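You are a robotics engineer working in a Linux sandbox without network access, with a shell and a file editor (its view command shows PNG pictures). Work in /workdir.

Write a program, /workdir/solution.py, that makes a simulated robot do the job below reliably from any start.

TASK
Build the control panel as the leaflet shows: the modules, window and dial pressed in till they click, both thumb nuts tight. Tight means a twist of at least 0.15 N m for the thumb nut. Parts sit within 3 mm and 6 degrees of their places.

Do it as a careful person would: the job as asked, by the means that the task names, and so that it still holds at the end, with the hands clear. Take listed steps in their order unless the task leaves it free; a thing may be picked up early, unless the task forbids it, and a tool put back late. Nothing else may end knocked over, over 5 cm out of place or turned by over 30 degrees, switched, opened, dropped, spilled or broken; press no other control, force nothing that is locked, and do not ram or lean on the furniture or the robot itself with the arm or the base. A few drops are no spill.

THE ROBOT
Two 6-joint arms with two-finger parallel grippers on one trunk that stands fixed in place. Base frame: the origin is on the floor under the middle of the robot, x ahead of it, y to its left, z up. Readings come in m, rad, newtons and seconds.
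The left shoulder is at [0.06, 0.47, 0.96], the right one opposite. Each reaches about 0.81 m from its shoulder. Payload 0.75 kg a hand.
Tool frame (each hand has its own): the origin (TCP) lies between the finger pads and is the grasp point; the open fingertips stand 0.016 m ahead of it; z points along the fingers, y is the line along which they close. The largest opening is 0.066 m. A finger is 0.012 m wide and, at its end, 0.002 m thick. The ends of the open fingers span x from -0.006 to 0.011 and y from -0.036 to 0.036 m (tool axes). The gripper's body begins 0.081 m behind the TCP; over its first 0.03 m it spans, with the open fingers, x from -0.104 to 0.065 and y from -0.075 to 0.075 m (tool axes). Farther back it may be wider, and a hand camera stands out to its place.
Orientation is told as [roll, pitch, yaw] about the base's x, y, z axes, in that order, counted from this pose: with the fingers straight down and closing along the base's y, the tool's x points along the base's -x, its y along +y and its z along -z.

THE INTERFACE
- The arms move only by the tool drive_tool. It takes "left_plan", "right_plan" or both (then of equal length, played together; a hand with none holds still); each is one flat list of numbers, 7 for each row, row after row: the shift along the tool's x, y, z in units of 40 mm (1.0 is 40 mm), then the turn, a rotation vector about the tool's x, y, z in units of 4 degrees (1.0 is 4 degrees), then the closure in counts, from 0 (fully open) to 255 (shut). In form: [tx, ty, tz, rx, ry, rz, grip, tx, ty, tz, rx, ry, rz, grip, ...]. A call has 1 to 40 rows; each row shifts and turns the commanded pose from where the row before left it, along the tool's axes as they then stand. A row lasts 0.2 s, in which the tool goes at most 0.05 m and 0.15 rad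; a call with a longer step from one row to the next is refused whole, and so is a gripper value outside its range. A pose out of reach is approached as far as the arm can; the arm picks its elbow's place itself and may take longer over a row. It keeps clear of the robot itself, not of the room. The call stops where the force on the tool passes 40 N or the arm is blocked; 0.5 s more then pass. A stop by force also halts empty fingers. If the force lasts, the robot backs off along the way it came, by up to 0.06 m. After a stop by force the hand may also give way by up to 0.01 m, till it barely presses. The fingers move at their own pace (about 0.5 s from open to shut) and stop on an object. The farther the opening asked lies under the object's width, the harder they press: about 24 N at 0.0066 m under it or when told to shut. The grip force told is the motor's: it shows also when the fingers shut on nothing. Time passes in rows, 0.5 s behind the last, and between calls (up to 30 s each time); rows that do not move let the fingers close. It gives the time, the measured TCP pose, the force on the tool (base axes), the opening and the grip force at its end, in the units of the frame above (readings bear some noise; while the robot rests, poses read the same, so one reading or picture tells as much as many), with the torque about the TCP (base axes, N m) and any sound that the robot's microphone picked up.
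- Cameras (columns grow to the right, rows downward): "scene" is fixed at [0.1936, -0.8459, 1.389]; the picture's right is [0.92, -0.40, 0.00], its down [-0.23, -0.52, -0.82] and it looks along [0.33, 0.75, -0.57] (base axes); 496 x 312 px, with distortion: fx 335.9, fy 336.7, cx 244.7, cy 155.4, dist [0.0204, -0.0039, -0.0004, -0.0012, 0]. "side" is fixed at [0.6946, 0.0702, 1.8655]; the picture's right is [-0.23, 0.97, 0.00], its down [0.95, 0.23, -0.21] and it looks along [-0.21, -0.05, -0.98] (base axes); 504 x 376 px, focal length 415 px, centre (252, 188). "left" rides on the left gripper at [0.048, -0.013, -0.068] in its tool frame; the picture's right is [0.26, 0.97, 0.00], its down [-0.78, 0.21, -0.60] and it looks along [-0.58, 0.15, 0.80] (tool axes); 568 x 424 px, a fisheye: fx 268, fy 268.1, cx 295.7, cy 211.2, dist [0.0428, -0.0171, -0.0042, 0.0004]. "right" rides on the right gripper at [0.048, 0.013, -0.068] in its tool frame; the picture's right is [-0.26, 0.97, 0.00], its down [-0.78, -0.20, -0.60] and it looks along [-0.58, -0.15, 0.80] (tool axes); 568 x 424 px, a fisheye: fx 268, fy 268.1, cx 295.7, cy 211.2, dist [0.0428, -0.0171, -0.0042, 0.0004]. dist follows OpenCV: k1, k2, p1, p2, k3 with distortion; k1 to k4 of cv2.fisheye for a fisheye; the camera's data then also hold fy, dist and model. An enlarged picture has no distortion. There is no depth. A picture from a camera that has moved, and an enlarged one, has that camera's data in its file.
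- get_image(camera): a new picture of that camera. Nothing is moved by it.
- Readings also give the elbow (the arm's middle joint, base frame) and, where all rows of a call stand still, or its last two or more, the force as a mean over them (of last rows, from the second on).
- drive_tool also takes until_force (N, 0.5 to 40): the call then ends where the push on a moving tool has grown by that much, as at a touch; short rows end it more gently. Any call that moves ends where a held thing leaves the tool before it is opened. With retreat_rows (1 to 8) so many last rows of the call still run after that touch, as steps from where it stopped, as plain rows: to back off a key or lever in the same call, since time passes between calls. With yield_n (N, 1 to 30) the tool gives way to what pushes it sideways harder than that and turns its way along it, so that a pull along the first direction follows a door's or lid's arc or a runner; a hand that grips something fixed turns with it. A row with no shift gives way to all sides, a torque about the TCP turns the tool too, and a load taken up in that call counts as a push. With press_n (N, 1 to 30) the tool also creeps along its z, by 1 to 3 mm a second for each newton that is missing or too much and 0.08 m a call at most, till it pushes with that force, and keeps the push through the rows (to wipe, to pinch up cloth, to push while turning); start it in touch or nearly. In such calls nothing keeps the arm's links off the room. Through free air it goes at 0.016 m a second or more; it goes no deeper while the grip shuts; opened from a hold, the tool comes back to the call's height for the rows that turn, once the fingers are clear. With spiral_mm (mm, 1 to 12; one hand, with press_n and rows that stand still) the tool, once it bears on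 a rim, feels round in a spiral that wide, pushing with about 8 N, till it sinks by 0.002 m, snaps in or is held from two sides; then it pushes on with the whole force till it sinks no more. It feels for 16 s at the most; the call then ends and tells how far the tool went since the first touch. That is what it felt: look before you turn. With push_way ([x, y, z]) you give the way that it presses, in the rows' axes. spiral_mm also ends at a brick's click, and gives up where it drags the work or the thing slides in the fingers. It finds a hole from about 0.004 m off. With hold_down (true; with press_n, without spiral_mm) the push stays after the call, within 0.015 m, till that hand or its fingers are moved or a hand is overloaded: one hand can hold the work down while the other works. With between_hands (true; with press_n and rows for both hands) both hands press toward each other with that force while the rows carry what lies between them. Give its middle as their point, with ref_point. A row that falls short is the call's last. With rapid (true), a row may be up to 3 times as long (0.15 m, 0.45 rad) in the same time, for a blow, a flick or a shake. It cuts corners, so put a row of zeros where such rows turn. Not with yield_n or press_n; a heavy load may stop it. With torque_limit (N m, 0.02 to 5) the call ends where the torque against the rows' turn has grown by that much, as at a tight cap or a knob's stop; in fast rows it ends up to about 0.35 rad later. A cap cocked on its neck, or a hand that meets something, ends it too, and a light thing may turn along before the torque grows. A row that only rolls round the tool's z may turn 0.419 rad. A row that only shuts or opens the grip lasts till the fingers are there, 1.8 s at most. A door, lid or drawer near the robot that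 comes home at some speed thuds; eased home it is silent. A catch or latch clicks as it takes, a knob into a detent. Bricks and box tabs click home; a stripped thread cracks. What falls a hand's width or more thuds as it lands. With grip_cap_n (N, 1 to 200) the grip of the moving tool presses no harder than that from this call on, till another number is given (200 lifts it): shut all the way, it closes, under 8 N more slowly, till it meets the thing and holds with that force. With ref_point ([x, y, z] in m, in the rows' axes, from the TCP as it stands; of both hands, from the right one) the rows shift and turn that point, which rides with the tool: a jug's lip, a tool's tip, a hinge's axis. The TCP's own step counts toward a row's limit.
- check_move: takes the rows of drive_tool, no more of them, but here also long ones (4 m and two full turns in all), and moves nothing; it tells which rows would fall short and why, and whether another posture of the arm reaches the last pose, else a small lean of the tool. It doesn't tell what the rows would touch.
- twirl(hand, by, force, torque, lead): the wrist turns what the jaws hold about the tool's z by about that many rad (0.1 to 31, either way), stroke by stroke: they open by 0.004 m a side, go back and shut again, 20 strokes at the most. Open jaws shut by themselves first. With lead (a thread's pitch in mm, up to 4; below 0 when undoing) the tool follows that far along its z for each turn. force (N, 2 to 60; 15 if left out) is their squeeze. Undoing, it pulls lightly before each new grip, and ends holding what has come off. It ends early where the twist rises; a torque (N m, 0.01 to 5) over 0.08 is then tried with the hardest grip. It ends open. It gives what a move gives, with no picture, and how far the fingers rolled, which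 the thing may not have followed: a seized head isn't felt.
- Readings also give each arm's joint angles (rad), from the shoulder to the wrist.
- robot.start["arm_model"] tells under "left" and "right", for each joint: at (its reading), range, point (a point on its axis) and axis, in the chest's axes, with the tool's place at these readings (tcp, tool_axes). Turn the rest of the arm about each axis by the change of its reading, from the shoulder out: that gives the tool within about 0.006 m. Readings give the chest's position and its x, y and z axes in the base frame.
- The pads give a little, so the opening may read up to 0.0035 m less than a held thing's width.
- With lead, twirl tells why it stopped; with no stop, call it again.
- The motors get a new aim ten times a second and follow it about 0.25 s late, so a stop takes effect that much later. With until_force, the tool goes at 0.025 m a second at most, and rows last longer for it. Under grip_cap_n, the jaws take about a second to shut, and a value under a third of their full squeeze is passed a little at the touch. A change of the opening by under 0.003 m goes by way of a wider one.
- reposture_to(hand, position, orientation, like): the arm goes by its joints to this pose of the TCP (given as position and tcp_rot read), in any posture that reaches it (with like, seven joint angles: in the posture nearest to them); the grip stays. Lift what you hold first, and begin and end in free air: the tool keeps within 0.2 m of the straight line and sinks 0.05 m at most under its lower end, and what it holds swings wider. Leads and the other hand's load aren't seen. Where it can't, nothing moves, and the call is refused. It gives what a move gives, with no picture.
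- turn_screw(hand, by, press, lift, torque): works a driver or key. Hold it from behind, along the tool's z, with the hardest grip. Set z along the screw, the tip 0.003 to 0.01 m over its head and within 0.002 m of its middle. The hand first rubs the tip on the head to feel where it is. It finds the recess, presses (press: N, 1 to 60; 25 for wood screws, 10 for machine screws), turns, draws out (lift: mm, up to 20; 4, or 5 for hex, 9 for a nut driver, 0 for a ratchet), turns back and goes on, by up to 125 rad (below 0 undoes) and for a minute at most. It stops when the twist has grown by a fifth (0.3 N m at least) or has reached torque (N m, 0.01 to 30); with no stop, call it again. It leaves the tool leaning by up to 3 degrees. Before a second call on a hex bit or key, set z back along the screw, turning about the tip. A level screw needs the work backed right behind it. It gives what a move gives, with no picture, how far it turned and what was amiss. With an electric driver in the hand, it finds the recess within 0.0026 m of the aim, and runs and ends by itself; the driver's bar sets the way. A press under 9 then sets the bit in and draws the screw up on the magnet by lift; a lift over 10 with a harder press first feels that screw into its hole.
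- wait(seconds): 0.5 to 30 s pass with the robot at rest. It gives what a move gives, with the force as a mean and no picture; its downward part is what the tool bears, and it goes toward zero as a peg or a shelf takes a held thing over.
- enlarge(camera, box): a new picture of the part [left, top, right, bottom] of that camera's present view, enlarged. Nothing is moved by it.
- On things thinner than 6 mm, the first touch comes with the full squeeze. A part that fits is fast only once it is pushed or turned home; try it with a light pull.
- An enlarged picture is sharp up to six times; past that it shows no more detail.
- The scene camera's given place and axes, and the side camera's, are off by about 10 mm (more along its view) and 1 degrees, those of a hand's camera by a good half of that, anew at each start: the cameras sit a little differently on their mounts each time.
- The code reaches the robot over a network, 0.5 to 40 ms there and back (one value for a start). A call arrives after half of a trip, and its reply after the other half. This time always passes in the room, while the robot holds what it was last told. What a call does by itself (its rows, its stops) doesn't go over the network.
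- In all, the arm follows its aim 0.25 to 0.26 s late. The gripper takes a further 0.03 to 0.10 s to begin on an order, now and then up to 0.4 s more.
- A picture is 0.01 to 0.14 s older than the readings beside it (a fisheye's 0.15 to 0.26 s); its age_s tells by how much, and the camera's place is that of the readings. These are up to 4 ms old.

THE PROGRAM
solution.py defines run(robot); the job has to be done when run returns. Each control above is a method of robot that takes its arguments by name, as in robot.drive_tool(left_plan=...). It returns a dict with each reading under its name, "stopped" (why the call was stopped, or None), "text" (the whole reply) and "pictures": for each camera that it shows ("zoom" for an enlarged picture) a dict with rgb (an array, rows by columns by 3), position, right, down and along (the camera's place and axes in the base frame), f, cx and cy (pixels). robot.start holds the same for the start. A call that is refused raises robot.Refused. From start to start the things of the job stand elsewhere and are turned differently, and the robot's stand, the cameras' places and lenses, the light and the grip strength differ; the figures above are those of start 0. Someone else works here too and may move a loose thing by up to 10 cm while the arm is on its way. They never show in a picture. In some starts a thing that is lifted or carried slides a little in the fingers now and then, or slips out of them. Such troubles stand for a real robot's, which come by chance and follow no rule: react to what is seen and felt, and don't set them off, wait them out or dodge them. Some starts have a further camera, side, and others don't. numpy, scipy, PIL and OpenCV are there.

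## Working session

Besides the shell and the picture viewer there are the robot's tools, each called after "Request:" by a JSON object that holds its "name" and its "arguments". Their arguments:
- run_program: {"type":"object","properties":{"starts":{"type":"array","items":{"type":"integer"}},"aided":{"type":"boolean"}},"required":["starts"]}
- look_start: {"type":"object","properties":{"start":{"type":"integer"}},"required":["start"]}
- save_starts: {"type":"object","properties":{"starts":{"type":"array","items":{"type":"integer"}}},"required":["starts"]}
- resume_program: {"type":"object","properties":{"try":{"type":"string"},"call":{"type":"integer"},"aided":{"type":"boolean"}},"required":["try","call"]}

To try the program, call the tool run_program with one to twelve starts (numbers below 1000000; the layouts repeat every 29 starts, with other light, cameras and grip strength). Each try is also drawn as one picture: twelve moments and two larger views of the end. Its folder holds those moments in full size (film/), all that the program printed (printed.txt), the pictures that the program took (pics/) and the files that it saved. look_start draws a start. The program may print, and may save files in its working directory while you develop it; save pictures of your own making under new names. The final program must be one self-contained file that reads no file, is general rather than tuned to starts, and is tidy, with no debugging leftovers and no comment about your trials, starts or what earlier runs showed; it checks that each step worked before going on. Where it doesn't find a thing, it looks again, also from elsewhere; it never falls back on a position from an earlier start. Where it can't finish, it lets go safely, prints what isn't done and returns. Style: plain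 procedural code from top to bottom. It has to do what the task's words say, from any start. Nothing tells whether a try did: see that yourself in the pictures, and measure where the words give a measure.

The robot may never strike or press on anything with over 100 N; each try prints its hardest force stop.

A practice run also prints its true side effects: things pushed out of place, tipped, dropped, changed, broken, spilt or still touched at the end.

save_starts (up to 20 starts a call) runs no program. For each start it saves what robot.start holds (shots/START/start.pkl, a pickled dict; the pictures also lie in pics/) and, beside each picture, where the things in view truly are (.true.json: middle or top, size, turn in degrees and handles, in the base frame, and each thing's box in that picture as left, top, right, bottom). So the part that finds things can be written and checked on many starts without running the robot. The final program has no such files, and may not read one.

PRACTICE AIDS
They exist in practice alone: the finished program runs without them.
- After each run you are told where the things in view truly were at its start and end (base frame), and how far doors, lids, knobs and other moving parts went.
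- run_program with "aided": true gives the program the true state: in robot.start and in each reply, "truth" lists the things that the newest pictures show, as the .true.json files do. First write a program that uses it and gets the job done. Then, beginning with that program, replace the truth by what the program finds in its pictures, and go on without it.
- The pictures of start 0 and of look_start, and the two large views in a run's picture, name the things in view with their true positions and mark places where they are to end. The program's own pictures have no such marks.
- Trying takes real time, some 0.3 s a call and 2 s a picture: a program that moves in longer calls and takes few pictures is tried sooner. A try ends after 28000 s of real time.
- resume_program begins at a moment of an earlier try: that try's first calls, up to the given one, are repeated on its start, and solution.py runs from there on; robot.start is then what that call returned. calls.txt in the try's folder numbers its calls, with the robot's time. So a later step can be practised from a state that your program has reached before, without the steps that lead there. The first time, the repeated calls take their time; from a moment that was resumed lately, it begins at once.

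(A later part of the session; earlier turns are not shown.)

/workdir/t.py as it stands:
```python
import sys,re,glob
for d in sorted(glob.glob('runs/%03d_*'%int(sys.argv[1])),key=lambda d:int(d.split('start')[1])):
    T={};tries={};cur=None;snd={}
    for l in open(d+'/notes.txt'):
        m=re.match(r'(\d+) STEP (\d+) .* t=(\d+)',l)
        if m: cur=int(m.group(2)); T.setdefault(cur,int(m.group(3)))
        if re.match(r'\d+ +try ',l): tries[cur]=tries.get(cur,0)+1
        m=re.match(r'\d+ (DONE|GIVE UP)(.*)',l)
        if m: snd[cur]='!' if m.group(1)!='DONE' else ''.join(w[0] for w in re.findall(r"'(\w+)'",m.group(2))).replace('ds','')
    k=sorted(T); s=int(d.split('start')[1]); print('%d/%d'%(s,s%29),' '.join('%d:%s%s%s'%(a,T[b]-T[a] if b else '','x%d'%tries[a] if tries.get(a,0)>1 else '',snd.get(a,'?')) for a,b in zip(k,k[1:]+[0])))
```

Request:
{"name": "run_program", "arguments": {"starts": [232,234,236,238,241,243,245,247,250,253,256,259]}}

```text
start 232: the program ran to its end; ended at 2170 s after 1661 calls; force stops 0; side effects: none; picture: runs/045_start232/film.png
truly, at the start (base frame, m): panel housing middle [0.563, -0.036, 0.771], turned -90.0 degrees; circuit board middle [0.428, -0.032, 0.767], turned -90.0 degrees; grey push button middle [0.626, 0.171, 0.764], turned -28.0 degrees; grey push button middle [0.544, 0.382, 0.764], turned 131.0 degrees; grey push button middle [0.455, 0.277, 0.764], turned 24.0 degrees; grey push button middle [0.357, -0.049, 0.764], turned 39.0 degrees; green push button middle [0.662, 0.247, 0.764], turned -108.0 degrees; red push button middle [0.516, 0.326, 0.764], turned -27.0 degrees; light ring middle [0.506, 0.437, 0.745], turned -107.0 degrees; fascia middle [0.529, -0.285, 0.764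], turned 0.0 degrees; display module middle [0.373, 0.17, 0.758], turned -44.0 degrees; selector switch middle [0.515, 0.201, 0.767], turned -139.0 degrees; relay middle [0.59, 0.33, 0.757], turned -56.0 degrees; relay middle [0.645, 0.345, 0.757], turned 70.0 degrees; coding plug middle [0.553, 0.435, 0.749], turned -11.0 degrees; buzzer middle [0.41, 0.406, 0.756], turned 9.0 degrees
truly, at the end (base frame, m): panel housing middle [0.528, -0.007, 0.771], turned -84.0 degrees; circuit board middle [0.528, -0.007, 0.766], turned -84.0 degrees; grey push button middle [0.504, -0.013, 0.774], turned -129.0 degrees; grey push button middle [0.51, -0.069, 0.774], turned 153.0 degrees; grey push button middle [0.507, -0.041, 0.774], turned 127.0 degrees; grey push button middle [0.501, 0.014, 0.774], turned -133.0 degrees; green push button middle [0.514, -0.103, 0.774], turned -60.0 degrees; red push button middle [0.561, -0.103, 0.774], turned -83.0 degrees; light ring middle [0.518, 0.078, 0.778], turned 12.0 degrees; fascia middle [0.529, -0.006, 0.775], turned -84.0 degrees; display module middle [0.551, -0.036, 0.768], turned -84.0 degrees; selector switch middle [0.519, 0.078, 0.779], turned -82.0 degrees; relay middle [0.541, 0.118, 0.767], turned -84.0 degrees; relay middle [0.488, 0.112, 0.767], turned 96.0 degrees; coding plug middle [0.514, -0.133, 0.767], turned -84.0 degrees; buzzer middle [0.493, 0.044, 0.766], turned 150.0 degrees
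Stopped: the selector switch has come loose and won't click again. Not done: dial, window.

start 234: the program ran to its end; ended at 1872 s after 1429 calls; force stops 0; side effects: none; picture: runs/045_start234/film.png
truly, at the start (base frame, m): panel housing middle [0.557, -0.035, 0.771], turned -90.0 degrees; circuit board middle [0.427, 0.0, 0.767], turned 83.0 degrees; grey push button middle [0.563, 0.401, 0.764], turned -154.0 degrees; grey push button middle [0.569, 0.255, 0.764], turned 50.0 degrees; grey push button middle [0.352, 0.352, 0.764], turned 137.0 degrees; grey push button middle [0.423, 0.394, 0.764], turned 166.0 degrees; green push button middle [0.338, -0.016, 0.764], turned -42.0 degrees; red push button middle [0.623, 0.293, 0.764], turned -62.0 degrees; light ring middle [0.4, 0.447, 0.745], turned -97.0 degrees; fascia middle [0.633, -0.39, 0.761], turned 49.0 degrees; display module middle [0.379, 0.212, 0.758], turned 30.0 degrees; selector switch middle [0.555, 0.158, 0.767], turned 48.0 degrees; relay middle [0.493, 0.24, 0.757], turned 93.0 degrees; relay middle [0.516, 0.358, 0.757], turned 36.0 degrees; coding plug middle [0.615, 0.182, 0.757], turned 11.0 degrees; buzzer middle [0.502, 0.18, 0.756], turned -104.0 degrees
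truly, at the end (base frame, m): panel housing middle [0.524, -0.279, 0.771], turned -90.0 degrees; circuit board middle [0.524, -0.279, 0.766], turned -90.0 degrees; grey push button middle [0.498, -0.338, 0.774], turned 101.0 degrees; grey push button middle [0.498, -0.255, 0.774], turned -34.0 degrees; grey push button middle [0.498, -0.283, 0.774], turned 32.0 degrees; grey push button middle [0.498, -0.311, 0.774], turned 64.0 degrees; green push button middle [0.498, -0.373, 0.774], turned -143.0 degrees; red push button middle [0.545, -0.379, 0.774], turned -137.0 degrees; light ring middle [0.523, -0.194, 0.778], turned 152.0 degrees; fascia middle [0.524, -0.279, 0.775], turned -91.0 degrees; display module middle [0.544, -0.311, 0.768], turned -91.0 degrees; selector switch middle [0.523, -0.194, 0.779], turned 0.0 degrees; relay middle [0.552, -0.157, 0.767], turned 89.0 degrees; relay middle [0.498, -0.157, 0.767], turned -90.0 degrees; coding plug middle [0.495, -0.403, 0.767], turned -90.0 degrees; buzzer middle [0.495, -0.225, 0.766], turned 98.0 degrees
Stopped: the selector switch has come loose and won't click again. Not done: dial, window.

start 236: the program ran to its end; ended at 2075 s after 1637 calls; force stops 0; side effects: none; picture: runs/045_start236/film.png
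truly, at the start (base frame, m): panel housing middle [0.572, -0.025, 0.771], turned -92.0 degrees; circuit board middle [0.437, -0.016, 0.767], turned -92.0 degrees; grey push button middle [0.366, -0.008, 0.764], turned 170.0 degrees; grey push button middle [0.369, 0.042, 0.764], turned 118.0 degrees; grey push button middle [0.661, 0.294, 0.764], turned 94.0 degrees; grey push button middle [0.459, 0.244, 0.764], turned -112.0 degrees; green push button middle [0.634, 0.177, 0.764], turned -139.0 degrees; red push button middle [0.378, 0.291, 0.764], turned -97.0 degrees; light ring middle [0.451, 0.416, 0.754], turned 132.0 degrees; fascia middle [0.666, -0.37, 0.76], turned 167.0 degrees; display module middle [0.414, 0.215, 0.758], turned -92.0 degrees; selector switch middle [0.381, 0.37, 0.767], turned -102.0 degrees; relay middle [0.611, 0.322, 0.757], turned 55.0 degrees; relay middle [0.662, 0.263, 0.757], turned 167.0 degrees; coding plug middle [0.566, 0.369, 0.757], turned 104.0 degrees; buzzer middle [0.502, 0.417, 0.756], turned 74.0 degrees
truly, at the end (base frame, m): panel housing middle [0.536, -0.008, 0.771], turned -87.0 degrees; circuit board middle [0.536, -0.008, 0.766], turned -87.0 degrees; grey push button middle [0.509, 0.014, 0.774], turned 140.0 degrees; grey push button middle [0.511, -0.014, 0.774], turned 89.0 degrees; grey push button middle [0.514, -0.069, 0.774], turned 102.0 degrees; grey push button middle [0.512, -0.042, 0.774], turned -153.0 degrees; green push button middle [0.516, -0.103, 0.774], turned -167.0 degrees; red push button middle [0.563, -0.107, 0.774], turned -119.0 degrees; light ring middle [0.531, 0.077, 0.776], turned -78.0 degrees; fascia middle [0.536, -0.008, 0.775], turned -87.0 degrees; display module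 middle [0.558, -0.039, 0.768], turned -86.0 degrees; selector switch middle [0.531, 0.077, 0.777], turned -87.0 degrees; relay middle [0.502, 0.112, 0.767], turned 93.0 degrees; relay middle [0.556, 0.115, 0.767], turned -88.0 degrees; coding plug middle [0.515, -0.133, 0.767], turned 93.0 degrees; buzzer middle [0.504, 0.044, 0.766], turned 142.0 degrees
The control panel is built.

start 238: the program ran to its end; ended at 1753 s after 1379 calls; force stops 0; side effects: none; picture: runs/045_start238/film.png
truly, at the start (base frame, m): panel housing middle [0.498, -0.048, 0.771], turned -91.0 degrees; circuit board middle [0.363, -0.04, 0.767], turned -91.0 degrees; grey push button middle [0.394, 0.168, 0.764], turned 55.0 degrees; grey push button middle [0.293, 0.217, 0.764], turned -4.0 degrees; grey push button middle [0.358, 0.241, 0.764], turned 148.0 degrees; grey push button middle [0.518, 0.256, 0.764], turned -64.0 degrees; green push button middle [0.499, 0.166, 0.764], turned 119.0 degrees; red push button middle [0.367, 0.271, 0.764], turned -85.0 degrees; light ring middle [0.562, 0.312, 0.754], turned 27.0 degrees; fascia middle [0.421, -0.313, 0.76], turned -1.0 degrees; display module middle [0.364, 0.316, 0.758], turned 6.0 degrees; selector switch middle [0.476, 0.373, 0.767], turned 96.0 degrees; relay middle [0.404, 0.399, 0.757], turned -32.0 degrees; relay middle [0.598, 0.124, 0.757], turned -172.0 degrees; coding plug middle [0.294, 0.361, 0.757], turned -22.0 degrees; buzzer middle [0.369, 0.382, 0.756], turned -101.0 degrees
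truly, at the end (base frame, m): panel housing middle [0.483, -0.068, 0.771], turned -87.0 degrees; circuit board middle [0.483, -0.068, 0.766], turned -87.0 degrees; grey push button middle [0.457, -0.046, 0.774], turned 15.0 degrees; grey push button middle [0.461, -0.129, 0.774], turned 55.0 degrees; grey push button middle [0.46, -0.101, 0.774], turned 115.0 degrees; grey push button middle [0.458, -0.073, 0.774], turned -144.0 degrees; green push button middle [0.463, -0.163, 0.774], turned 90.0 degrees; red push button middle [0.51, -0.167, 0.774], turned -119.0 degrees; light ring middle [0.479, 0.017, 0.776], turned 37.0 degrees; fascia middle [0.483, -0.069, 0.775], turned -87.0 degrees; display module middle [0.505, -0.099, 0.768], turned -87.0 degrees; selector switch middle [0.479, 0.017, 0.777], turned 93.0 degrees; relay middle [0.45, 0.053, 0.767], turned -87.0 degrees; relay middle [0.504, 0.055, 0.767], turned -86.0 degrees; coding plug middle [0.462, -0.193, 0.767], turned -87.0 degrees; buzzer middle [0.451, -0.015, 0.766], turned -42.0 degrees
The control panel is built.

start 241: the program ran to its end; ended at 1745 s after 1332 calls; force stops 0; side effects: none; picture: runs/045_start241/film.png
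truly, at the start (base frame, m): panel housing middle [0.507, -0.035, 0.771], turned -90.0 degrees; circuit board middle [0.364, -0.091, 0.767], turned 83.0 degrees; grey push button middle [0.592, -0.051, 0.764], turned -96.0 degrees; grey push button middle [0.599, 0.313, 0.764], turned 13.0 degrees; grey push button middle [0.369, 0.317, 0.764], turned 82.0 degrees; grey push button middle [0.292, 0.377, 0.764], turned -69.0 degrees; green push button middle [0.312, 0.241, 0.764], turned 69.0 degrees; red push button middle [0.59, 0.054, 0.764], turned -20.0 degrees; light ring middle [0.432, 0.286, 0.754], turned 118.0 degrees; fascia middle [0.614, -0.324, 0.76], turned -169.0 degrees; display module middle [0.373, 0.191, 0.758], turned -74.0 degrees; selector switch middle [0.515, 0.437, 0.762], turned 60.0 degrees; relay middle [0.585, 0.214, 0.757], turned 51.0 degrees; relay middle [0.31, 0.286, 0.757], turned -88.0 degrees; coding plug middle [0.567, 0.257, 0.757], turned 52.0 degrees; buzzer middle [0.598, 0.256, 0.756], turned -93.0 degrees
truly, at the end (base frame, m): panel housing middle [0.504, -0.028, 0.771], turned -88.0 degrees; circuit board middle [0.504, -0.028, 0.766], turned -88.0 degrees; grey push button middle [0.479, -0.005, 0.774], turned -131.0 degrees; grey push button middle [0.48, -0.033, 0.774], turned 54.0 degrees; grey push button middle [0.481, -0.061, 0.774], turned 81.0 degrees; grey push button middle [0.481, -0.089, 0.774], turned -54.0 degrees; green push button middle [0.482, -0.123, 0.774], turned 54.0 degrees; red push button middle [0.53, -0.127, 0.774], turned -93.0 degrees; light ring middle [0.502, 0.057, 0.776], turned -133.0 degrees; fascia middle [0.504, -0.029, 0.775], turned -88.0 degrees; display module middle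 [0.525, -0.059, 0.768], turned -88.0 degrees; selector switch middle [0.501, 0.057, 0.777], turned 92.0 degrees; relay middle [0.527, 0.095, 0.767], turned 91.0 degrees; relay middle [0.473, 0.093, 0.767], turned -88.0 degrees; coding plug middle [0.48, -0.153, 0.767], turned -88.0 degrees; buzzer middle [0.473, 0.025, 0.766], turned -28.0 degrees
The control panel is built.

start 243: the program ran to its end; ended at 1865 s after 1445 calls; force stops 0; side effects: none; picture: runs/045_start243/film.png
truly, at the start (base frame, m): panel housing middle [0.536, -0.01, 0.771], turned -93.0 degrees; circuit board middle [0.401, 0.002, 0.767], turned -93.0 degrees; grey push button middle [0.639, 0.19, 0.764], turned -85.0 degrees; grey push button middle [0.631, 0.305, 0.764], turned 93.0 degrees; grey push button middle [0.473, 0.425, 0.764], turned -47.0 degrees; grey push button middle [0.63, 0.069, 0.764], turned 100.0 degrees; green push button middle [0.546, 0.165, 0.764], turned -30.0 degrees; red push button middle [0.34, 0.282, 0.764], turned 142.0 degrees; light ring middle [0.656, 0.356, 0.754], turned -49.0 degrees; fascia middle [0.489, -0.256, 0.764], turned -3.0 degrees; display module middle [0.554, 0.449, 0.756], turned -48.0 degrees; selector switch middle [0.417, 0.306, 0.767], turned 2.0 degrees; relay middle [0.585, 0.371, 0.757], turned -14.0 degrees; relay middle [0.33, 0.114, 0.757], turned 67.0 degrees; coding plug middle [0.514, 0.326, 0.757], turned 126.0 degrees; buzzer middle [0.385, 0.429, 0.756], turned 136.0 degrees
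truly, at the end (base frame, m): panel housing middle [0.496, -0.021, 0.771], turned -95.0 degrees; circuit board middle [0.496, -0.021, 0.766], turned -95.0 degrees; grey push button middle [0.47, -0.022, 0.774], turned -122.0 degrees; grey push button middle [0.468, -0.051, 0.774], turned -18.0 degrees; grey push button middle [0.466, -0.079, 0.774], turned -163.0 degrees; grey push button middle [0.473, 0.005, 0.774], turned 84.0 degrees; green push button middle [0.464, -0.113, 0.774], turned -121.0 degrees; red push button middle [0.51, -0.123, 0.774], turned 94.0 degrees; light ring middle [0.502, 0.064, 0.776], turned 22.0 degrees; fascia middle [0.497, -0.022, 0.775], turned -95.0 degrees; display module middle [0.513, -0.054, 0.768], turned -94.0 degrees; selector switch middle [0.503, 0.064, 0.777], turned 85.0 degrees; relay middle [0.479, 0.103, 0.767], turned -94.0 degrees; relay middle [0.532, 0.099, 0.767], turned 85.0 degrees; coding plug middle [0.458, -0.142, 0.767], turned 85.0 degrees; buzzer middle [0.471, 0.035, 0.766], turned -81.0 degrees
The control panel is built.

start 245: the program ran to its end; ended at 2011 s after 1550 calls; force stops 0; side effects: none; picture: runs/045_start245/film.png
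truly, at the start (base frame, m): panel housing middle [0.507, -0.105, 0.771], turned -89.0 degrees; circuit board middle [0.372, -0.102, 0.767], turned -89.0 degrees; grey push button middle [0.405, 0.162, 0.764], turned 79.0 degrees; grey push button middle [0.329, 0.315, 0.764], turned 174.0 degrees; grey push button middle [0.462, 0.387, 0.755], turned 25.0 degrees; grey push button middle [0.325, 0.283, 0.764], turned 75.0 degrees; green push button middle [0.291, 0.115, 0.764], turned 76.0 degrees; red push button middle [0.586, 0.029, 0.764], turned -105.0 degrees; light ring middle [0.531, 0.26, 0.754], turned -22.0 degrees; fascia middle [0.475, -0.354, 0.764], turned 1.0 degrees; display module middle [0.422, 0.32, 0.758], turned 7.0 degrees; selector switch middle [0.409, 0.216, 0.767], turned -135.0 degrees; relay middle [0.593, 0.173, 0.757], turned -48.0 degrees; relay middle [0.309, 0.167, 0.757], turned -119.0 degrees; coding plug middle [0.582, 0.306, 0.757], turned -64.0 degrees; buzzer middle [0.592, 0.123, 0.756], turned 48.0 degrees
truly, at the end (base frame, m): panel housing middle [0.476, -0.071, 0.771], turned -83.0 degrees; circuit board middle [0.475, -0.071, 0.766], turned -83.0 degrees; grey push button middle [0.448, -0.05, 0.774], turned 4.0 degrees; grey push button middle [0.455, -0.106, 0.774], turned 107.0 degrees; grey push button middle [0.458, -0.134, 0.774], turned -47.0 degrees; grey push button middle [0.452, -0.078, 0.774], turned 43.0 degrees; green push button middle [0.462, -0.168, 0.774], turned -11.0 degrees; red push button middle [0.51, -0.168, 0.774], turned -176.0 degrees; light ring middle [0.465, 0.014, 0.778], turned 50.0 degrees; fascia middle [0.476, -0.072, 0.775], turned -83.0 degrees; display module middle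 [0.499, -0.101, 0.768], turned -83.0 degrees; selector switch middle [0.465, 0.013, 0.779], turned -174.0 degrees; relay middle [0.487, 0.053, 0.767], turned -83.0 degrees; relay middle [0.434, 0.046, 0.767], turned 97.0 degrees; coding plug middle [0.463, -0.198, 0.767], turned -83.0 degrees; buzzer middle [0.44, -0.021, 0.766], turned 109.0 degrees
Stopped: the selector switch has come loose and won't click again. Not done: dial, window.

start 247: the program ran to its end; ended at 1813 s after 1405 calls; force stops 0; side effects: none; picture: runs/045_start247/film.png
truly, at the start (base frame, m): panel housing middle [0.507, -0.085, 0.771], turned -90.0 degrees; circuit board middle [0.372, -0.08, 0.767], turned -90.0 degrees; grey push button middle [0.604, -0.087, 0.764], turned -85.0 degrees; grey push button middle [0.441, 0.27, 0.764], turned 19.0 degrees; grey push button middle [0.382, 0.107, 0.764], turned 75.0 degrees; grey push button middle [0.58, 0.033, 0.764], turned -24.0 degrees; green push button middle [0.365, 0.308, 0.764], turned -100.0 degrees; red push button middle [0.585, 0.186, 0.764], turned 74.0 degrees; light ring middle [0.449, 0.339, 0.754], turned 64.0 degrees; fascia middle [0.472, -0.333, 0.764], turned 0.0 degrees; display module middle [0.338, 0.198, 0.758], turned -30.0 degrees; selector switch middle [0.521, 0.332, 0.767], turned -131.0 degrees; relay middle [0.504, 0.113, 0.757], turned 79.0 degrees; relay middle [0.321, 0.133, 0.757], turned -92.0 degrees; coding plug middle [0.393, 0.42, 0.748], turned 87.0 degrees; buzzer middle [0.295, 0.067, 0.756], turned 168.0 degrees
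truly, at the end (base frame, m): panel housing middle [0.484, -0.051, 0.771], turned -87.0 degrees; circuit board middle [0.484, -0.051, 0.766], turned -87.0 degrees; grey push button middle [0.458, -0.028, 0.774], turned -14.0 degrees; grey push button middle [0.462, -0.112, 0.774], turned -64.0 degrees; grey push button middle [0.461, -0.084, 0.774], turned 60.0 degrees; grey push button middle [0.46, -0.056, 0.774], turned -132.0 degrees; green push button middle [0.463, -0.146, 0.774], turned -144.0 degrees; red push button middle [0.511, -0.15, 0.774], turned -3.0 degrees; light ring middle [0.481, 0.034, 0.776], turned -56.0 degrees; fascia middle [0.485, -0.051, 0.775], turned -88.0 degrees; display module middle [0.506, -0.082, 0.768], turned -87.0 degrees; selector switch middle [0.481, 0.034, 0.777], turned -88.0 degrees; relay middle [0.506, 0.072, 0.767], turned 93.0 degrees; relay middle [0.452, 0.07, 0.767], turned -88.0 degrees; coding plug middle [0.462, -0.176, 0.767], turned 93.0 degrees; buzzer middle [0.453, 0.002, 0.766], turned 92.0 degrees
The control panel is built.

start 250: the program ran to its end; ended at 1715 s after 1350 calls; force stops 0; side effects: none; picture: runs/045_start250/film.png
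truly, at the start (base frame, m): panel housing middle [0.517, -0.022, 0.771], turned -88.0 degrees; circuit board middle [0.382, -0.021, 0.767], turned -88.0 degrees; grey push button middle [0.31, 0.277, 0.764], turned -44.0 degrees; grey push button middle [0.525, 0.396, 0.764], turned -93.0 degrees; grey push button middle [0.336, 0.415, 0.764], turned -151.0 degrees; grey push button middle [0.458, 0.157, 0.764], turned -78.0 degrees; green push button middle [0.344, 0.378, 0.764], turned -105.0 degrees; red push button middle [0.588, 0.087, 0.764], turned -12.0 degrees; light ring middle [0.588, 0.212, 0.754], turned 20.0 degrees; fascia middle [0.603, -0.411, 0.762], turned 94.0 degrees; display module middle [0.343, 0.221, 0.758], turned 33.0 degrees; selector switch middle [0.626, 0.271, 0.767], turned 151.0 degrees; relay middle [0.465, 0.255, 0.757], turned 113.0 degrees; relay middle [0.506, 0.214, 0.757], turned 153.0 degrees; coding plug middle [0.307, 0.009, 0.757], turned 124.0 degrees; buzzer middle [0.571, 0.292, 0.756], turned -57.0 degrees
truly, at the end (base frame, m): panel housing middle [0.491, -0.023, 0.771], turned -95.0 degrees; circuit board middle [0.491, -0.023, 0.766], turned -95.0 degrees; grey push button middle [0.466, -0.025, 0.774], turned -63.0 degrees; grey push button middle [0.464, -0.053, 0.774], turned -166.0 degrees; grey push button middle [0.461, -0.081, 0.774], turned 162.0 degrees; grey push button middle [0.468, 0.003, 0.774], turned -126.0 degrees; green push button middle [0.459, -0.115, 0.774], turned -147.0 degrees; red push button middle [0.505, -0.125, 0.774], turned -64.0 degrees; light ring middle [0.498, 0.061, 0.778], turned 73.0 degrees; fascia middle [0.492, -0.022, 0.775], turned -95.0 degrees; display module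 middle [0.508, -0.057, 0.768], turned -95.0 degrees; selector switch middle [0.498, 0.061, 0.779], turned 85.0 degrees; relay middle [0.474, 0.1, 0.767], turned 85.0 degrees; relay middle [0.528, 0.096, 0.767], turned 85.0 degrees; coding plug middle [0.453, -0.145, 0.767], turned 85.0 degrees; buzzer middle [0.467, 0.033, 0.766], turned 31.0 degrees
Stopped: the selector switch has come loose and won't click again. Not done: dial, window.

start 253: the program ran to its end; ended at 2023 s after 1532 calls; force stops 0; side effects: none; picture: runs/045_start253/film.png
truly, at the start (base frame, m): panel housing middle [0.514, -0.065, 0.771], turned -84.0 degrees; circuit board middle [0.324, -0.038, 0.767], turned 80.0 degrees; grey push button middle [0.51, 0.358, 0.764], turned -124.0 degrees; grey push button middle [0.575, 0.248, 0.764], turned 144.0 degrees; grey push button middle [0.359, 0.273, 0.764], turned -14.0 degrees; grey push button middle [0.478, 0.207, 0.764], turned 43.0 degrees; green push button middle [0.312, 0.327, 0.764], turned 110.0 degrees; red push button middle [0.336, 0.219, 0.764], turned -10.0 degrees; light ring middle [0.597, 0.298, 0.754], turned -180.0 degrees; fascia middle [0.445, -0.303, 0.764], turned 0.0 degrees; display module middle [0.306, 0.165, 0.758], turned 16.0 degrees; selector switch middle [0.322, 0.381, 0.767], turned -55.0 degrees; relay middle [0.377, 0.393, 0.757], turned -111.0 degrees; relay middle [0.452, 0.176, 0.757], turned -2.0 degrees; coding plug middle [0.417, 0.104, 0.757], turned 55.0 degrees; buzzer middle [0.457, 0.383, 0.756], turned -34.0 degrees
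truly, at the end (base frame, m): panel housing middle [0.504, -0.046, 0.771], turned -82.0 degrees; circuit board middle [0.505, -0.047, 0.766], turned -82.0 degrees; grey push button middle [0.488, -0.109, 0.774], turned 122.0 degrees; grey push button middle [0.48, -0.054, 0.774], turned 107.0 degrees; grey push button middle [0.485, -0.081, 0.774], turned -110.0 degrees; grey push button middle [0.477, -0.026, 0.774], turned -89.0 degrees; green push button middle [0.492, -0.143, 0.774], turned 49.0 degrees; red push button middle [0.54, -0.143, 0.774], turned -53.0 degrees; light ring middle [0.493, 0.038, 0.776], turned -180.0 degrees; fascia middle [0.505, -0.046, 0.775], turned -82.0 degrees; display module middle [0.529, -0.076, 0.768], turned -82.0 degrees; selector switch middle [0.493, 0.038, 0.777], turned 98.0 degrees; relay middle [0.462, 0.071, 0.767], turned 98.0 degrees; relay middle [0.515, 0.078, 0.767], turned -83.0 degrees; coding plug middle [0.494, -0.173, 0.767], turned -82.0 degrees; buzzer middle [0.469, 0.003, 0.766], turned 52.0 degrees
The control panel is built.

start 256: the program ran to its end; ended at 1947 s after 1489 calls; force stops 0; side effects: none; picture: runs/045_start256/film.png
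truly, at the start (base frame, m): panel housing middle [0.557, -0.035, 0.771], turned -90.0 degrees; circuit board middle [0.422, -0.03, 0.767], turned -90.0 degrees; grey push button middle [0.352, 0.256, 0.764], turned 125.0 degrees; grey push button middle [0.696, 0.233, 0.764], turned 46.0 degrees; grey push button middle [0.567, 0.41, 0.764], turned -133.0 degrees; grey push button middle [0.348, 0.003, 0.764], turned 109.0 degrees; green push button middle [0.642, 0.195, 0.764], turned 139.0 degrees; red push button middle [0.484, 0.472, 0.755], turned 51.0 degrees; light ring middle [0.635, 0.306, 0.754], turned -91.0 degrees; fascia middle [0.522, -0.283, 0.764], turned 0.0 degrees; display module middle [0.439, 0.217, 0.758], turned 77.0 degrees; selector switch middle [0.495, 0.234, 0.767], turned -10.0 degrees; relay middle [0.385, 0.354, 0.757], turned 55.0 degrees; relay middle [0.639, 0.06, 0.757], turned 31.0 degrees; coding plug middle [0.342, 0.066, 0.757], turned 127.0 degrees; buzzer middle [0.495, 0.414, 0.756], turned 37.0 degrees
truly, at the end (base frame, m): panel housing middle [0.523, -0.019, 0.771], turned -86.0 degrees; circuit board middle [0.522, -0.019, 0.766], turned -86.0 degrees; grey push button middle [0.498, -0.024, 0.774], turned 126.0 degrees; grey push button middle [0.5, -0.053, 0.774], turned 40.0 degrees; grey push button middle [0.502, -0.08, 0.774], turned -142.0 degrees; grey push button middle [0.496, 0.003, 0.774], turned 141.0 degrees; green push button middle [0.504, -0.114, 0.774], turned -165.0 degrees; red push button middle [0.551, -0.117, 0.774], turned 33.0 degrees; light ring middle [0.516, 0.066, 0.778], turned -70.0 degrees; fascia middle [0.524, -0.02, 0.775], turned -86.0 degrees; display module middle [0.544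, -0.049, 0.768], turned -86.0 degrees; selector switch middle [0.516, 0.066, 0.779], turned 3.0 degrees; relay middle [0.487, 0.101, 0.767], turned 94.0 degrees; relay middle [0.541, 0.105, 0.767], turned 94.0 degrees; coding plug middle [0.503, -0.144, 0.767], turned 94.0 degrees; buzzer middle [0.49, 0.033, 0.766], turned 91.0 degrees
Stopped: the selector switch has come loose and won't click again. Not done: dial, window.

start 259: the program ran to its end; ended at 1713 s after 1286 calls; force stops 0; side effects: none; picture: runs/045_start259/film.png
truly, at the start (base frame, m): panel housing middle [0.522, -0.017, 0.771], turned -90.0 degrees; circuit board middle [0.387, -0.013, 0.767], turned -90.0 degrees; grey push button middle [0.606, 0.073, 0.764], turned 55.0 degrees; grey push button middle [0.423, 0.187, 0.764], turned -88.0 degrees; grey push button middle [0.311, 0.248, 0.764], turned -118.0 degrees; grey push button middle [0.323, 0.394, 0.764], turned 151.0 degrees; green push button middle [0.382, 0.386, 0.764], turned 161.0 degrees; red push button middle [0.523, 0.292, 0.764], turned 128.0 degrees; light ring middle [0.44, 0.387, 0.754], turned -124.0 degrees; fascia middle [0.489, -0.265, 0.764], turned 0.0 degrees; display module middle [0.629, 0.29, 0.758], turned 131.0 degrees; selector switch middle [0.588, 0.383, 0.767], turned 105.0 degrees; relay middle [0.346, 0.294, 0.757], turned 135.0 degrees; relay middle [0.387, 0.439, 0.754], turned 134.0 degrees; coding plug middle [0.491, 0.396, 0.757], turned 78.0 degrees; buzzer middle [0.474, 0.239, 0.756], turned 2.0 degrees
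truly, at the end (base frame, m): panel housing middle [0.491, -0.022, 0.771], turned -95.0 degrees; circuit board middle [0.49, -0.022, 0.766], turned -95.0 degrees; grey push button middle [0.468, 0.004, 0.774], turned -15.0 degrees; grey push button middle [0.465, -0.024, 0.774], turned -164.0 degrees; grey push button middle [0.463, -0.052, 0.774], turned 179.0 degrees; grey push button middle [0.46, -0.08, 0.774], turned 42.0 degrees; green push button middle [0.458, -0.114, 0.774], turned 103.0 degrees; red push button middle [0.504, -0.123, 0.774], turned 80.0 degrees; light ring middle [0.497, 0.062, 0.776], turned -49.0 degrees; fascia middle [0.491, -0.023, 0.775], turned -95.0 degrees; display module middle [0.508, -0.055, 0.768], turned -95.0 degrees; selector switch middle [0.497, 0.063, 0.777], turned -6.0 degrees; relay middle [0.527, 0.098, 0.767], turned 85.0 degrees; relay middle [0.473, 0.102, 0.767], turned 85.0 degrees; coding plug middle [0.453, -0.143, 0.767], turned -94.0 degrees; buzzer middle [0.466, 0.034, 0.766], turned 96.0 degrees
The control panel is built.
```

```bash
cd /workdir && python3 t.py 45; grep -H TROUBLE runs/045_*/notes.txt | cut -c1-170; for s in 232 234 245; do echo == $s; awk '/X forced/{f=1} f' runs/045_start$s/notes.txt | grep -v "mark\|examine\|approach\|hover\|^ \|^Look" | awk '/press/{p++; if(p%7) next} 1' | cut -c1-110 | head -70; done
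```

```text
232/0 0:91 1:81 2:105 3:76 4:246x2 5:61 6:49 7:116 8:66 9:70 10:72 11:67 12:65 13:63x4 14:66 15:286 16:187 17:!
234/2 0:85 1:111 2:65 3:63 4:87 5:86 6:93 7:63 8:64 9:64 10:64 11:39 12:74 13:65 14:54 15:222 16:191 17:!
236/4 0:70 1:88 2:94 3:39 4:73 5:87 6:27 7:32 8:34 9:98 10:74 11:69 12:67 13:36 14:57 15:299 16:236 17:277 18:
238/6 0:56 1:82 2:58 3:35 4:64 5:31ps 6:30 7:31 8:62 9:66 10:75 11:65 12:71 13:96x6 14:65 15:228 16:210 17:238 18:
241/9 0:69 1:43 2:58 3:38 4:70 5:28 6:39 7:42 8:67 9:61 10:62 11:65 12:64 13:35 14:59 15:239 16:192 17:304 18:
243/11 0:72 1:54 2:67 3:42 4:66 5:47 6:38 7:37 8:45 9:61 10:82 11:64 12:60 13:33 14:53 15:215 16:218 17:389 18:
245/13 0:170x5 1:41 2:64 3:68 4:76 5:78 6:88x2 7:61 8:64 9:64 10:61 11:49 12:70 13:41 14:71 15:249 16:215 17:!
247/15 0:51 1:35 2:64 3:44 4:123x2 5:64 6:30 7:43 8:74 9:40 10:67 11:63 12:67 13:71x4 14:66 15:248 16:209 17:233 18:ps
250/18 0:60 1:35 2:58 3:42 4:31 5:38 6:42 7:31 8:62 9:66 10:65 11:65 12:68 13:45 14:119 15:262 16:211 17:!
253/21 0:67 1:62 2:56 3:39 4:65 5:69 6:57 7:71 8:83 9:73 10:78 11:67 12:63 13:35 14:54 15:255 16:210 17:372 18:
256/24 0:55 1:83 2:147 3:33 4:60 5:96 6:31 7:37 8:61 9:41 10:65 11:69 12:66 13:146x12 14:57 15:271 16:210 17:!
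259/27 0:48 1:82 2:75 3:38 4:69 5:35 6:57 7:32 8:34 9:70 10:64 11:61 12:64 13:45 14:52 15:241 16:219 17:234 18:
runs/045_start232/notes.txt:113 TROUBLE something is in the way
runs/045_start232/notes.txt:224 TROUBLE there is no way to grip the display
runs/045_start232/notes.txt:227 TROUBLE there is no way to grip the display
runs/045_start232/notes.txt:230 TROUBLE there is no way to grip the display
runs/045_start232/notes.txt:233 TROUBLE there is no way to grip the display
runs/045_start232/notes.txt:495 TROUBLE something is in the way
runs/045_start236/notes.txt:96 TROUBLE the circuit board has slipped out of the fingers
runs/045_start238/notes.txt:140 TROUBLE the selector switch isn't where it was
runs/045_start245/notes.txt:165 TROUBLE the circuit board doesn't go into its seat
runs/045_start250/notes.txt:689 TROUBLE the fingers missed the fascia
runs/045_start250/notes.txt:763 TROUBLE the thumb nut isn't where it was
runs/045_start253/notes.txt:1236 TROUBLE the selector switch has come loose
runs/045_start256/notes.txt:195 TROUBLE the display isn't where it was
runs/045_start259/notes.txt:129 TROUBLE the selector switch isn't where it was
== 232
1535 X forced recovery
1541  plan left 0.49 lean 9.48 width 46.00 stretch 577.83
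1546    TEXT heard: pop
1546  gap 44.80 46.00
1548  hold 0.75 [-1. 0.1 -1.3 -0.5 -0.1 -0.4]
1549  meeting 9.20 [ 0 10 -50] 0.13
1553  held 0.90 [ 1.1 -0.4 -1.1 -0.1 -1.1 -0.8]
1554   take [ 0.9 -0.9 -0.7 0.1 0.3 -0.2]
1555  gap 27.10 28.00
1556    TEXT heard: pop
1561  hold 0.87 [-0.2 0. -0. 0. -0.7 0.2]
1563  set down [ 3.1 -1. 1.8 -0.3 -0.7 -0.1]
1568  hand back 4.90
1570  held 0.82 [-1.1 0.1 0.9 0.9 2.2 1.7]
1571   take [-0.7 -0.8 0.6 -0.2 0.1 -0.3]
1572  gap 5.10 6.00
1579  hold 0.80 [ 1.4 0.4 0.3 0.3 1.4 -0. ]
1580  panel 0.85 [ 1.2 -1.3 0.5 0.3 -0. 0.1]
1586   down 0 [-0.6 0.3 1.5]
1587   down 0 [ 0.5 0.3 -0.7]
1588   down 0 [ 0.8 0.2 -1.9]
1589   down 0 [ 0.7 0.3 -3.6]
1590   down 0 [ 1.3 0.1 -4.9]
1591   down 0 [ 1.5 0.3 -6.7]
1592   down 0 [ 0.4 1. -11.4]
1593   down 0 [ 0. 1.5 -13.5]
1594   down 0 [ 0.7 1. -15.9]
1595   down 0 [ 1.2 0.5 -16.2]
1596   down 0 [ 1.2 0.6 -18.4]
1597   down 0 [ 1.3 0.5 -18.5]
1598   down 0 [ 1.6 0.4 -18.7]
1599   down 1 [ 1.3 -0.3 -18.8]
1600   down 2 [ 1.2 -0.7 -18.7]
1601   down 3 [ 0.7 -0.2 -19. ]
1601  try switch with its ring 0 0 lean 11 -19.00 ['snap', 'pop', 'pop']
1604  tap selector switch 0.20
1607  panel 0.95 [ 0.3 0.3 0.9 0.1 -0.1 0. ]
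1616   press [ 1.5 -1. 3.3] [ -4. -24. 13. 1. -12. -1.]
1623   press [ 1.4 -0.8 3.2] [ -5. -19. 19. 2. -15. -2.]
1630   press [ 1.6 -0.4 3.3] [-3. -1. 21. 1. -8. 2.]
1632  tap selector switch 0.19
1635  panel 0.95 [ 0.5 -0.4 1. 0.1 -0.1 -0.2]
1644   press [1.1 0. 3.4] [ -2. -26. 9. -3. -8. 3.]
1651   press [ 1.2 -0. 3.5] [ -2. -21. 17. -3. -11. 3.]
1658   press [0.6 0.6 3.4] [-3. -2. 15. -1. -4. 0.]
1660 GIVE UP Traceback (most recent call last):

== 234
1300 X forced recovery
1306  plan right 0.00 lean 0.29 width 46.00 stretch 540.84
1311  gap 44.80 46.00
1312    TEXT heard: pop
1313  hold 0.86 [ 0.7 0. -0.3 -0. 1.2 -0. ]
1314  meeting 9.10 [270 0 50] 0.00
1318  held 0.93 [ 0.2 0.6 0.3 0.2 -0.9 0.3]
1319   take [-0.3 -1.1 0.9 -0.4 0. 0.1]
1320  gap 26.70 28.00
1321    TEXT heard: pop
1326  hold 0.89 [-0.1 0. 0.1 -0.1 -2.5 0.1]
1328  set down [-0.6 -0.4 1.1 0.1 -0. 0.2]
1333  hand back 4.09
1335  held 0.78 [-0.2 -1.8 0.2 -0.7 2.3 -3.2]
1336   take [-1. 1.3 1.1 0.2 0.1 0.2]
1337   take [ 0.5 -0.4 0.2 -0. -0.1 -0.2]
1338  gap 4.60 6.00
1345  hold 0.70 [-0.4 -0.5 -1.1 -0.3 -0.2 0.1]
1345  hold 0.70 [-0.4 -0.5 -1.1 -0.3 -0.2 0.1]
1346  panel 0.90 [ 1.3 0.1 0.7 -0. -0. 0.2]
1353   down 0 [0.5 0.2 1.8]
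1354   down 0 [-0.5 -0.5 -0.2]
1355   down 0 [-0.1 -0.4 -1.4]
1356   down 0 [-0.3 -0.4 -3.7]
1357   down 0 [ 0.3 -0.3 -4.8]
1358   down 0 [ 0.4 -0.3 -6.7]
1359   down 0 [ 0.5 -0.4 -8.8]
1360   down 0 [ 0.7 -0.1 -10.8]
1361   down 0 [ 0.5 -0.3 -12.7]
1362   down 0 [ 0.9 -0.2 -13.7]
1363   down 0 [ 0.6 -0.3 -16.1]
1364   down 0 [ 0.8 -0.3 -18.1]
1365   down 0 [ 0.9 -0.4 -18.4]
1366   down 0 [ 1.1 -0.4 -18.6]
1367   down 1 [ 2. -0.2 -18.7]
1368   down 2 [ 2.1 0.1 -18.7]
1369   down 3 [ 2.3 0.4 -18.8]
1369  try switch with its ring 0 0 lean 0 -18.79 ['snap', 'pop', 'pop']
1372  tap selector switch 0.00
1375  panel 0.97 [ 0.4 -0. 0.7 0. -0.3 -0. ]
1384   press [1.4 1.5 3.4] [ 3. -5. 3. 1. -1. 2.]
1391   press [1.4 1.6 3.2] [ 3. 1. 10. 1. -8. 1.]
1398   press [1.1 1.5 2.7] [ 3. 19. 15. 1. -9. 2.]
1400  tap selector switch 0.00
1403  panel 0.97 [ 0.5 0.4 0.7 0.1 -0.2 -0.1]
1412   press [2.3 1.7 3.3] [ -4. -11. 10. 2. -9. -3.]
1419   press [2.5 1.9 3.1] [-5. -2. 11. 3. -6. -4.]
1426   press [3.2 2. 3. ] [ -4. 13. 23. 4. -12. -5.]
1428 GIVE UP Traceback (most recent call last):

== 245
1420 X forced recovery
1426  plan left 0.39 lean 9.83 width 46.00 stretch 575.82
1434  gap 44.80 46.00
1435    TEXT heard: pop
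1436  hold 0.74 [-0.7 -0.1 -0.6 0.3 -0.2 0.1]
1437  meeting 10.22 [270 10 -50] 0.00
1441  held 0.91 [-0.2 -0.4 0. -0.5 -0.9 -0.8]
1442   take [-0. 0.6 1.2 0.3 0.3 -0.2]
1443  gap 27.20 28.00
1445    TEXT heard: pop
1449  hold 0.89 [-0.1 0. 0.1 0.1 -2.4 0.5]
1451  set down [ 1.2 -1.5 1.3 -0.3 -0.6 0.2]
1456  hand back 5.29
1458  held 0.82 [1.2 2.4 1.5 0.6 2.3 2. ]
1459   take [-0.2 -0.3 1.1 -0.2 0.1 -0. ]
1460  gap 4.80 6.00
1467  hold 0.85 [ 0. 0.4 -0.7 0.4 0. 0.4]
1468  panel 0.87 [-0.8 0.5 0.7 0.1 -0.1 0.2]
1470   down 0 [0.4 0.7 0.2]
1471   down 0 [-0.1 1.2 -2.8]
1472   down 0 [-0. 0.9 -3.4]
1473   down 0 [-0.2 0.5 -6. ]
1474   down 0 [ 0.1 0.1 -7.8]
1475   down 0 [-0.2 0.3 -9.1]
1476   down 0 [ -0.3 0.3 -10. ]
1477   down 0 [ -0.2 0.1 -11.4]
1478   down 0 [ -0.5 -0.1 -13.1]
1479   down 0 [ -0.4 -0.3 -14.5]
1480   down 0 [ -0.6 -0.1 -16.4]
1481   down 0 [ -0.3 -0.6 -17.8]
1482   down 0 [ 0.3 -0.5 -18.7]
1483   down 0 [ 0.5 -0.9 -18.6]
1484   down 1 [ 0.5 -1.7 -18.5]
1485   down 2 [ 1.5 -2. -18.3]
1486   down 3 [ 1.4 -3.5 -18.4]
1486  try switch with its ring 0 0 lean 10 -18.42 ['snap', 'pop', 'pop']
1489  tap selector switch 0.19
1492  panel 0.96 [ 1.6 -1.6 1.3 0. -0.1 -0.1]
1504   press [-0.3 0.3 3. ] [ 2. -16. 0. 1. -7. 1.]
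1511   press [ 0.9 -0.8 2.8] [ 2. -15. 16. 2. -10. -2.]
1518   press [ 0.4 -0.1 2.7] [ 3. 7. 8. 1. 2. -4.]
1520  tap selector switch 0.19
1523  panel 0.97 [ 0. -0.3 1.3 0.1 -0. 0. ]
1533   press [ 1.3 -1.4 2.9] [ 5. -26. 12. 1. -11. -4.]
1540   press [ 1.2 -1.3 2.8] [ 5. -14. 6. 2. -2. -5.]
1547   press [ 1.1 -1. 2.7] [ 5. -2. 17. 2. -5. -3.]
1549 GIVE UP Traceback (most recent call last):
```

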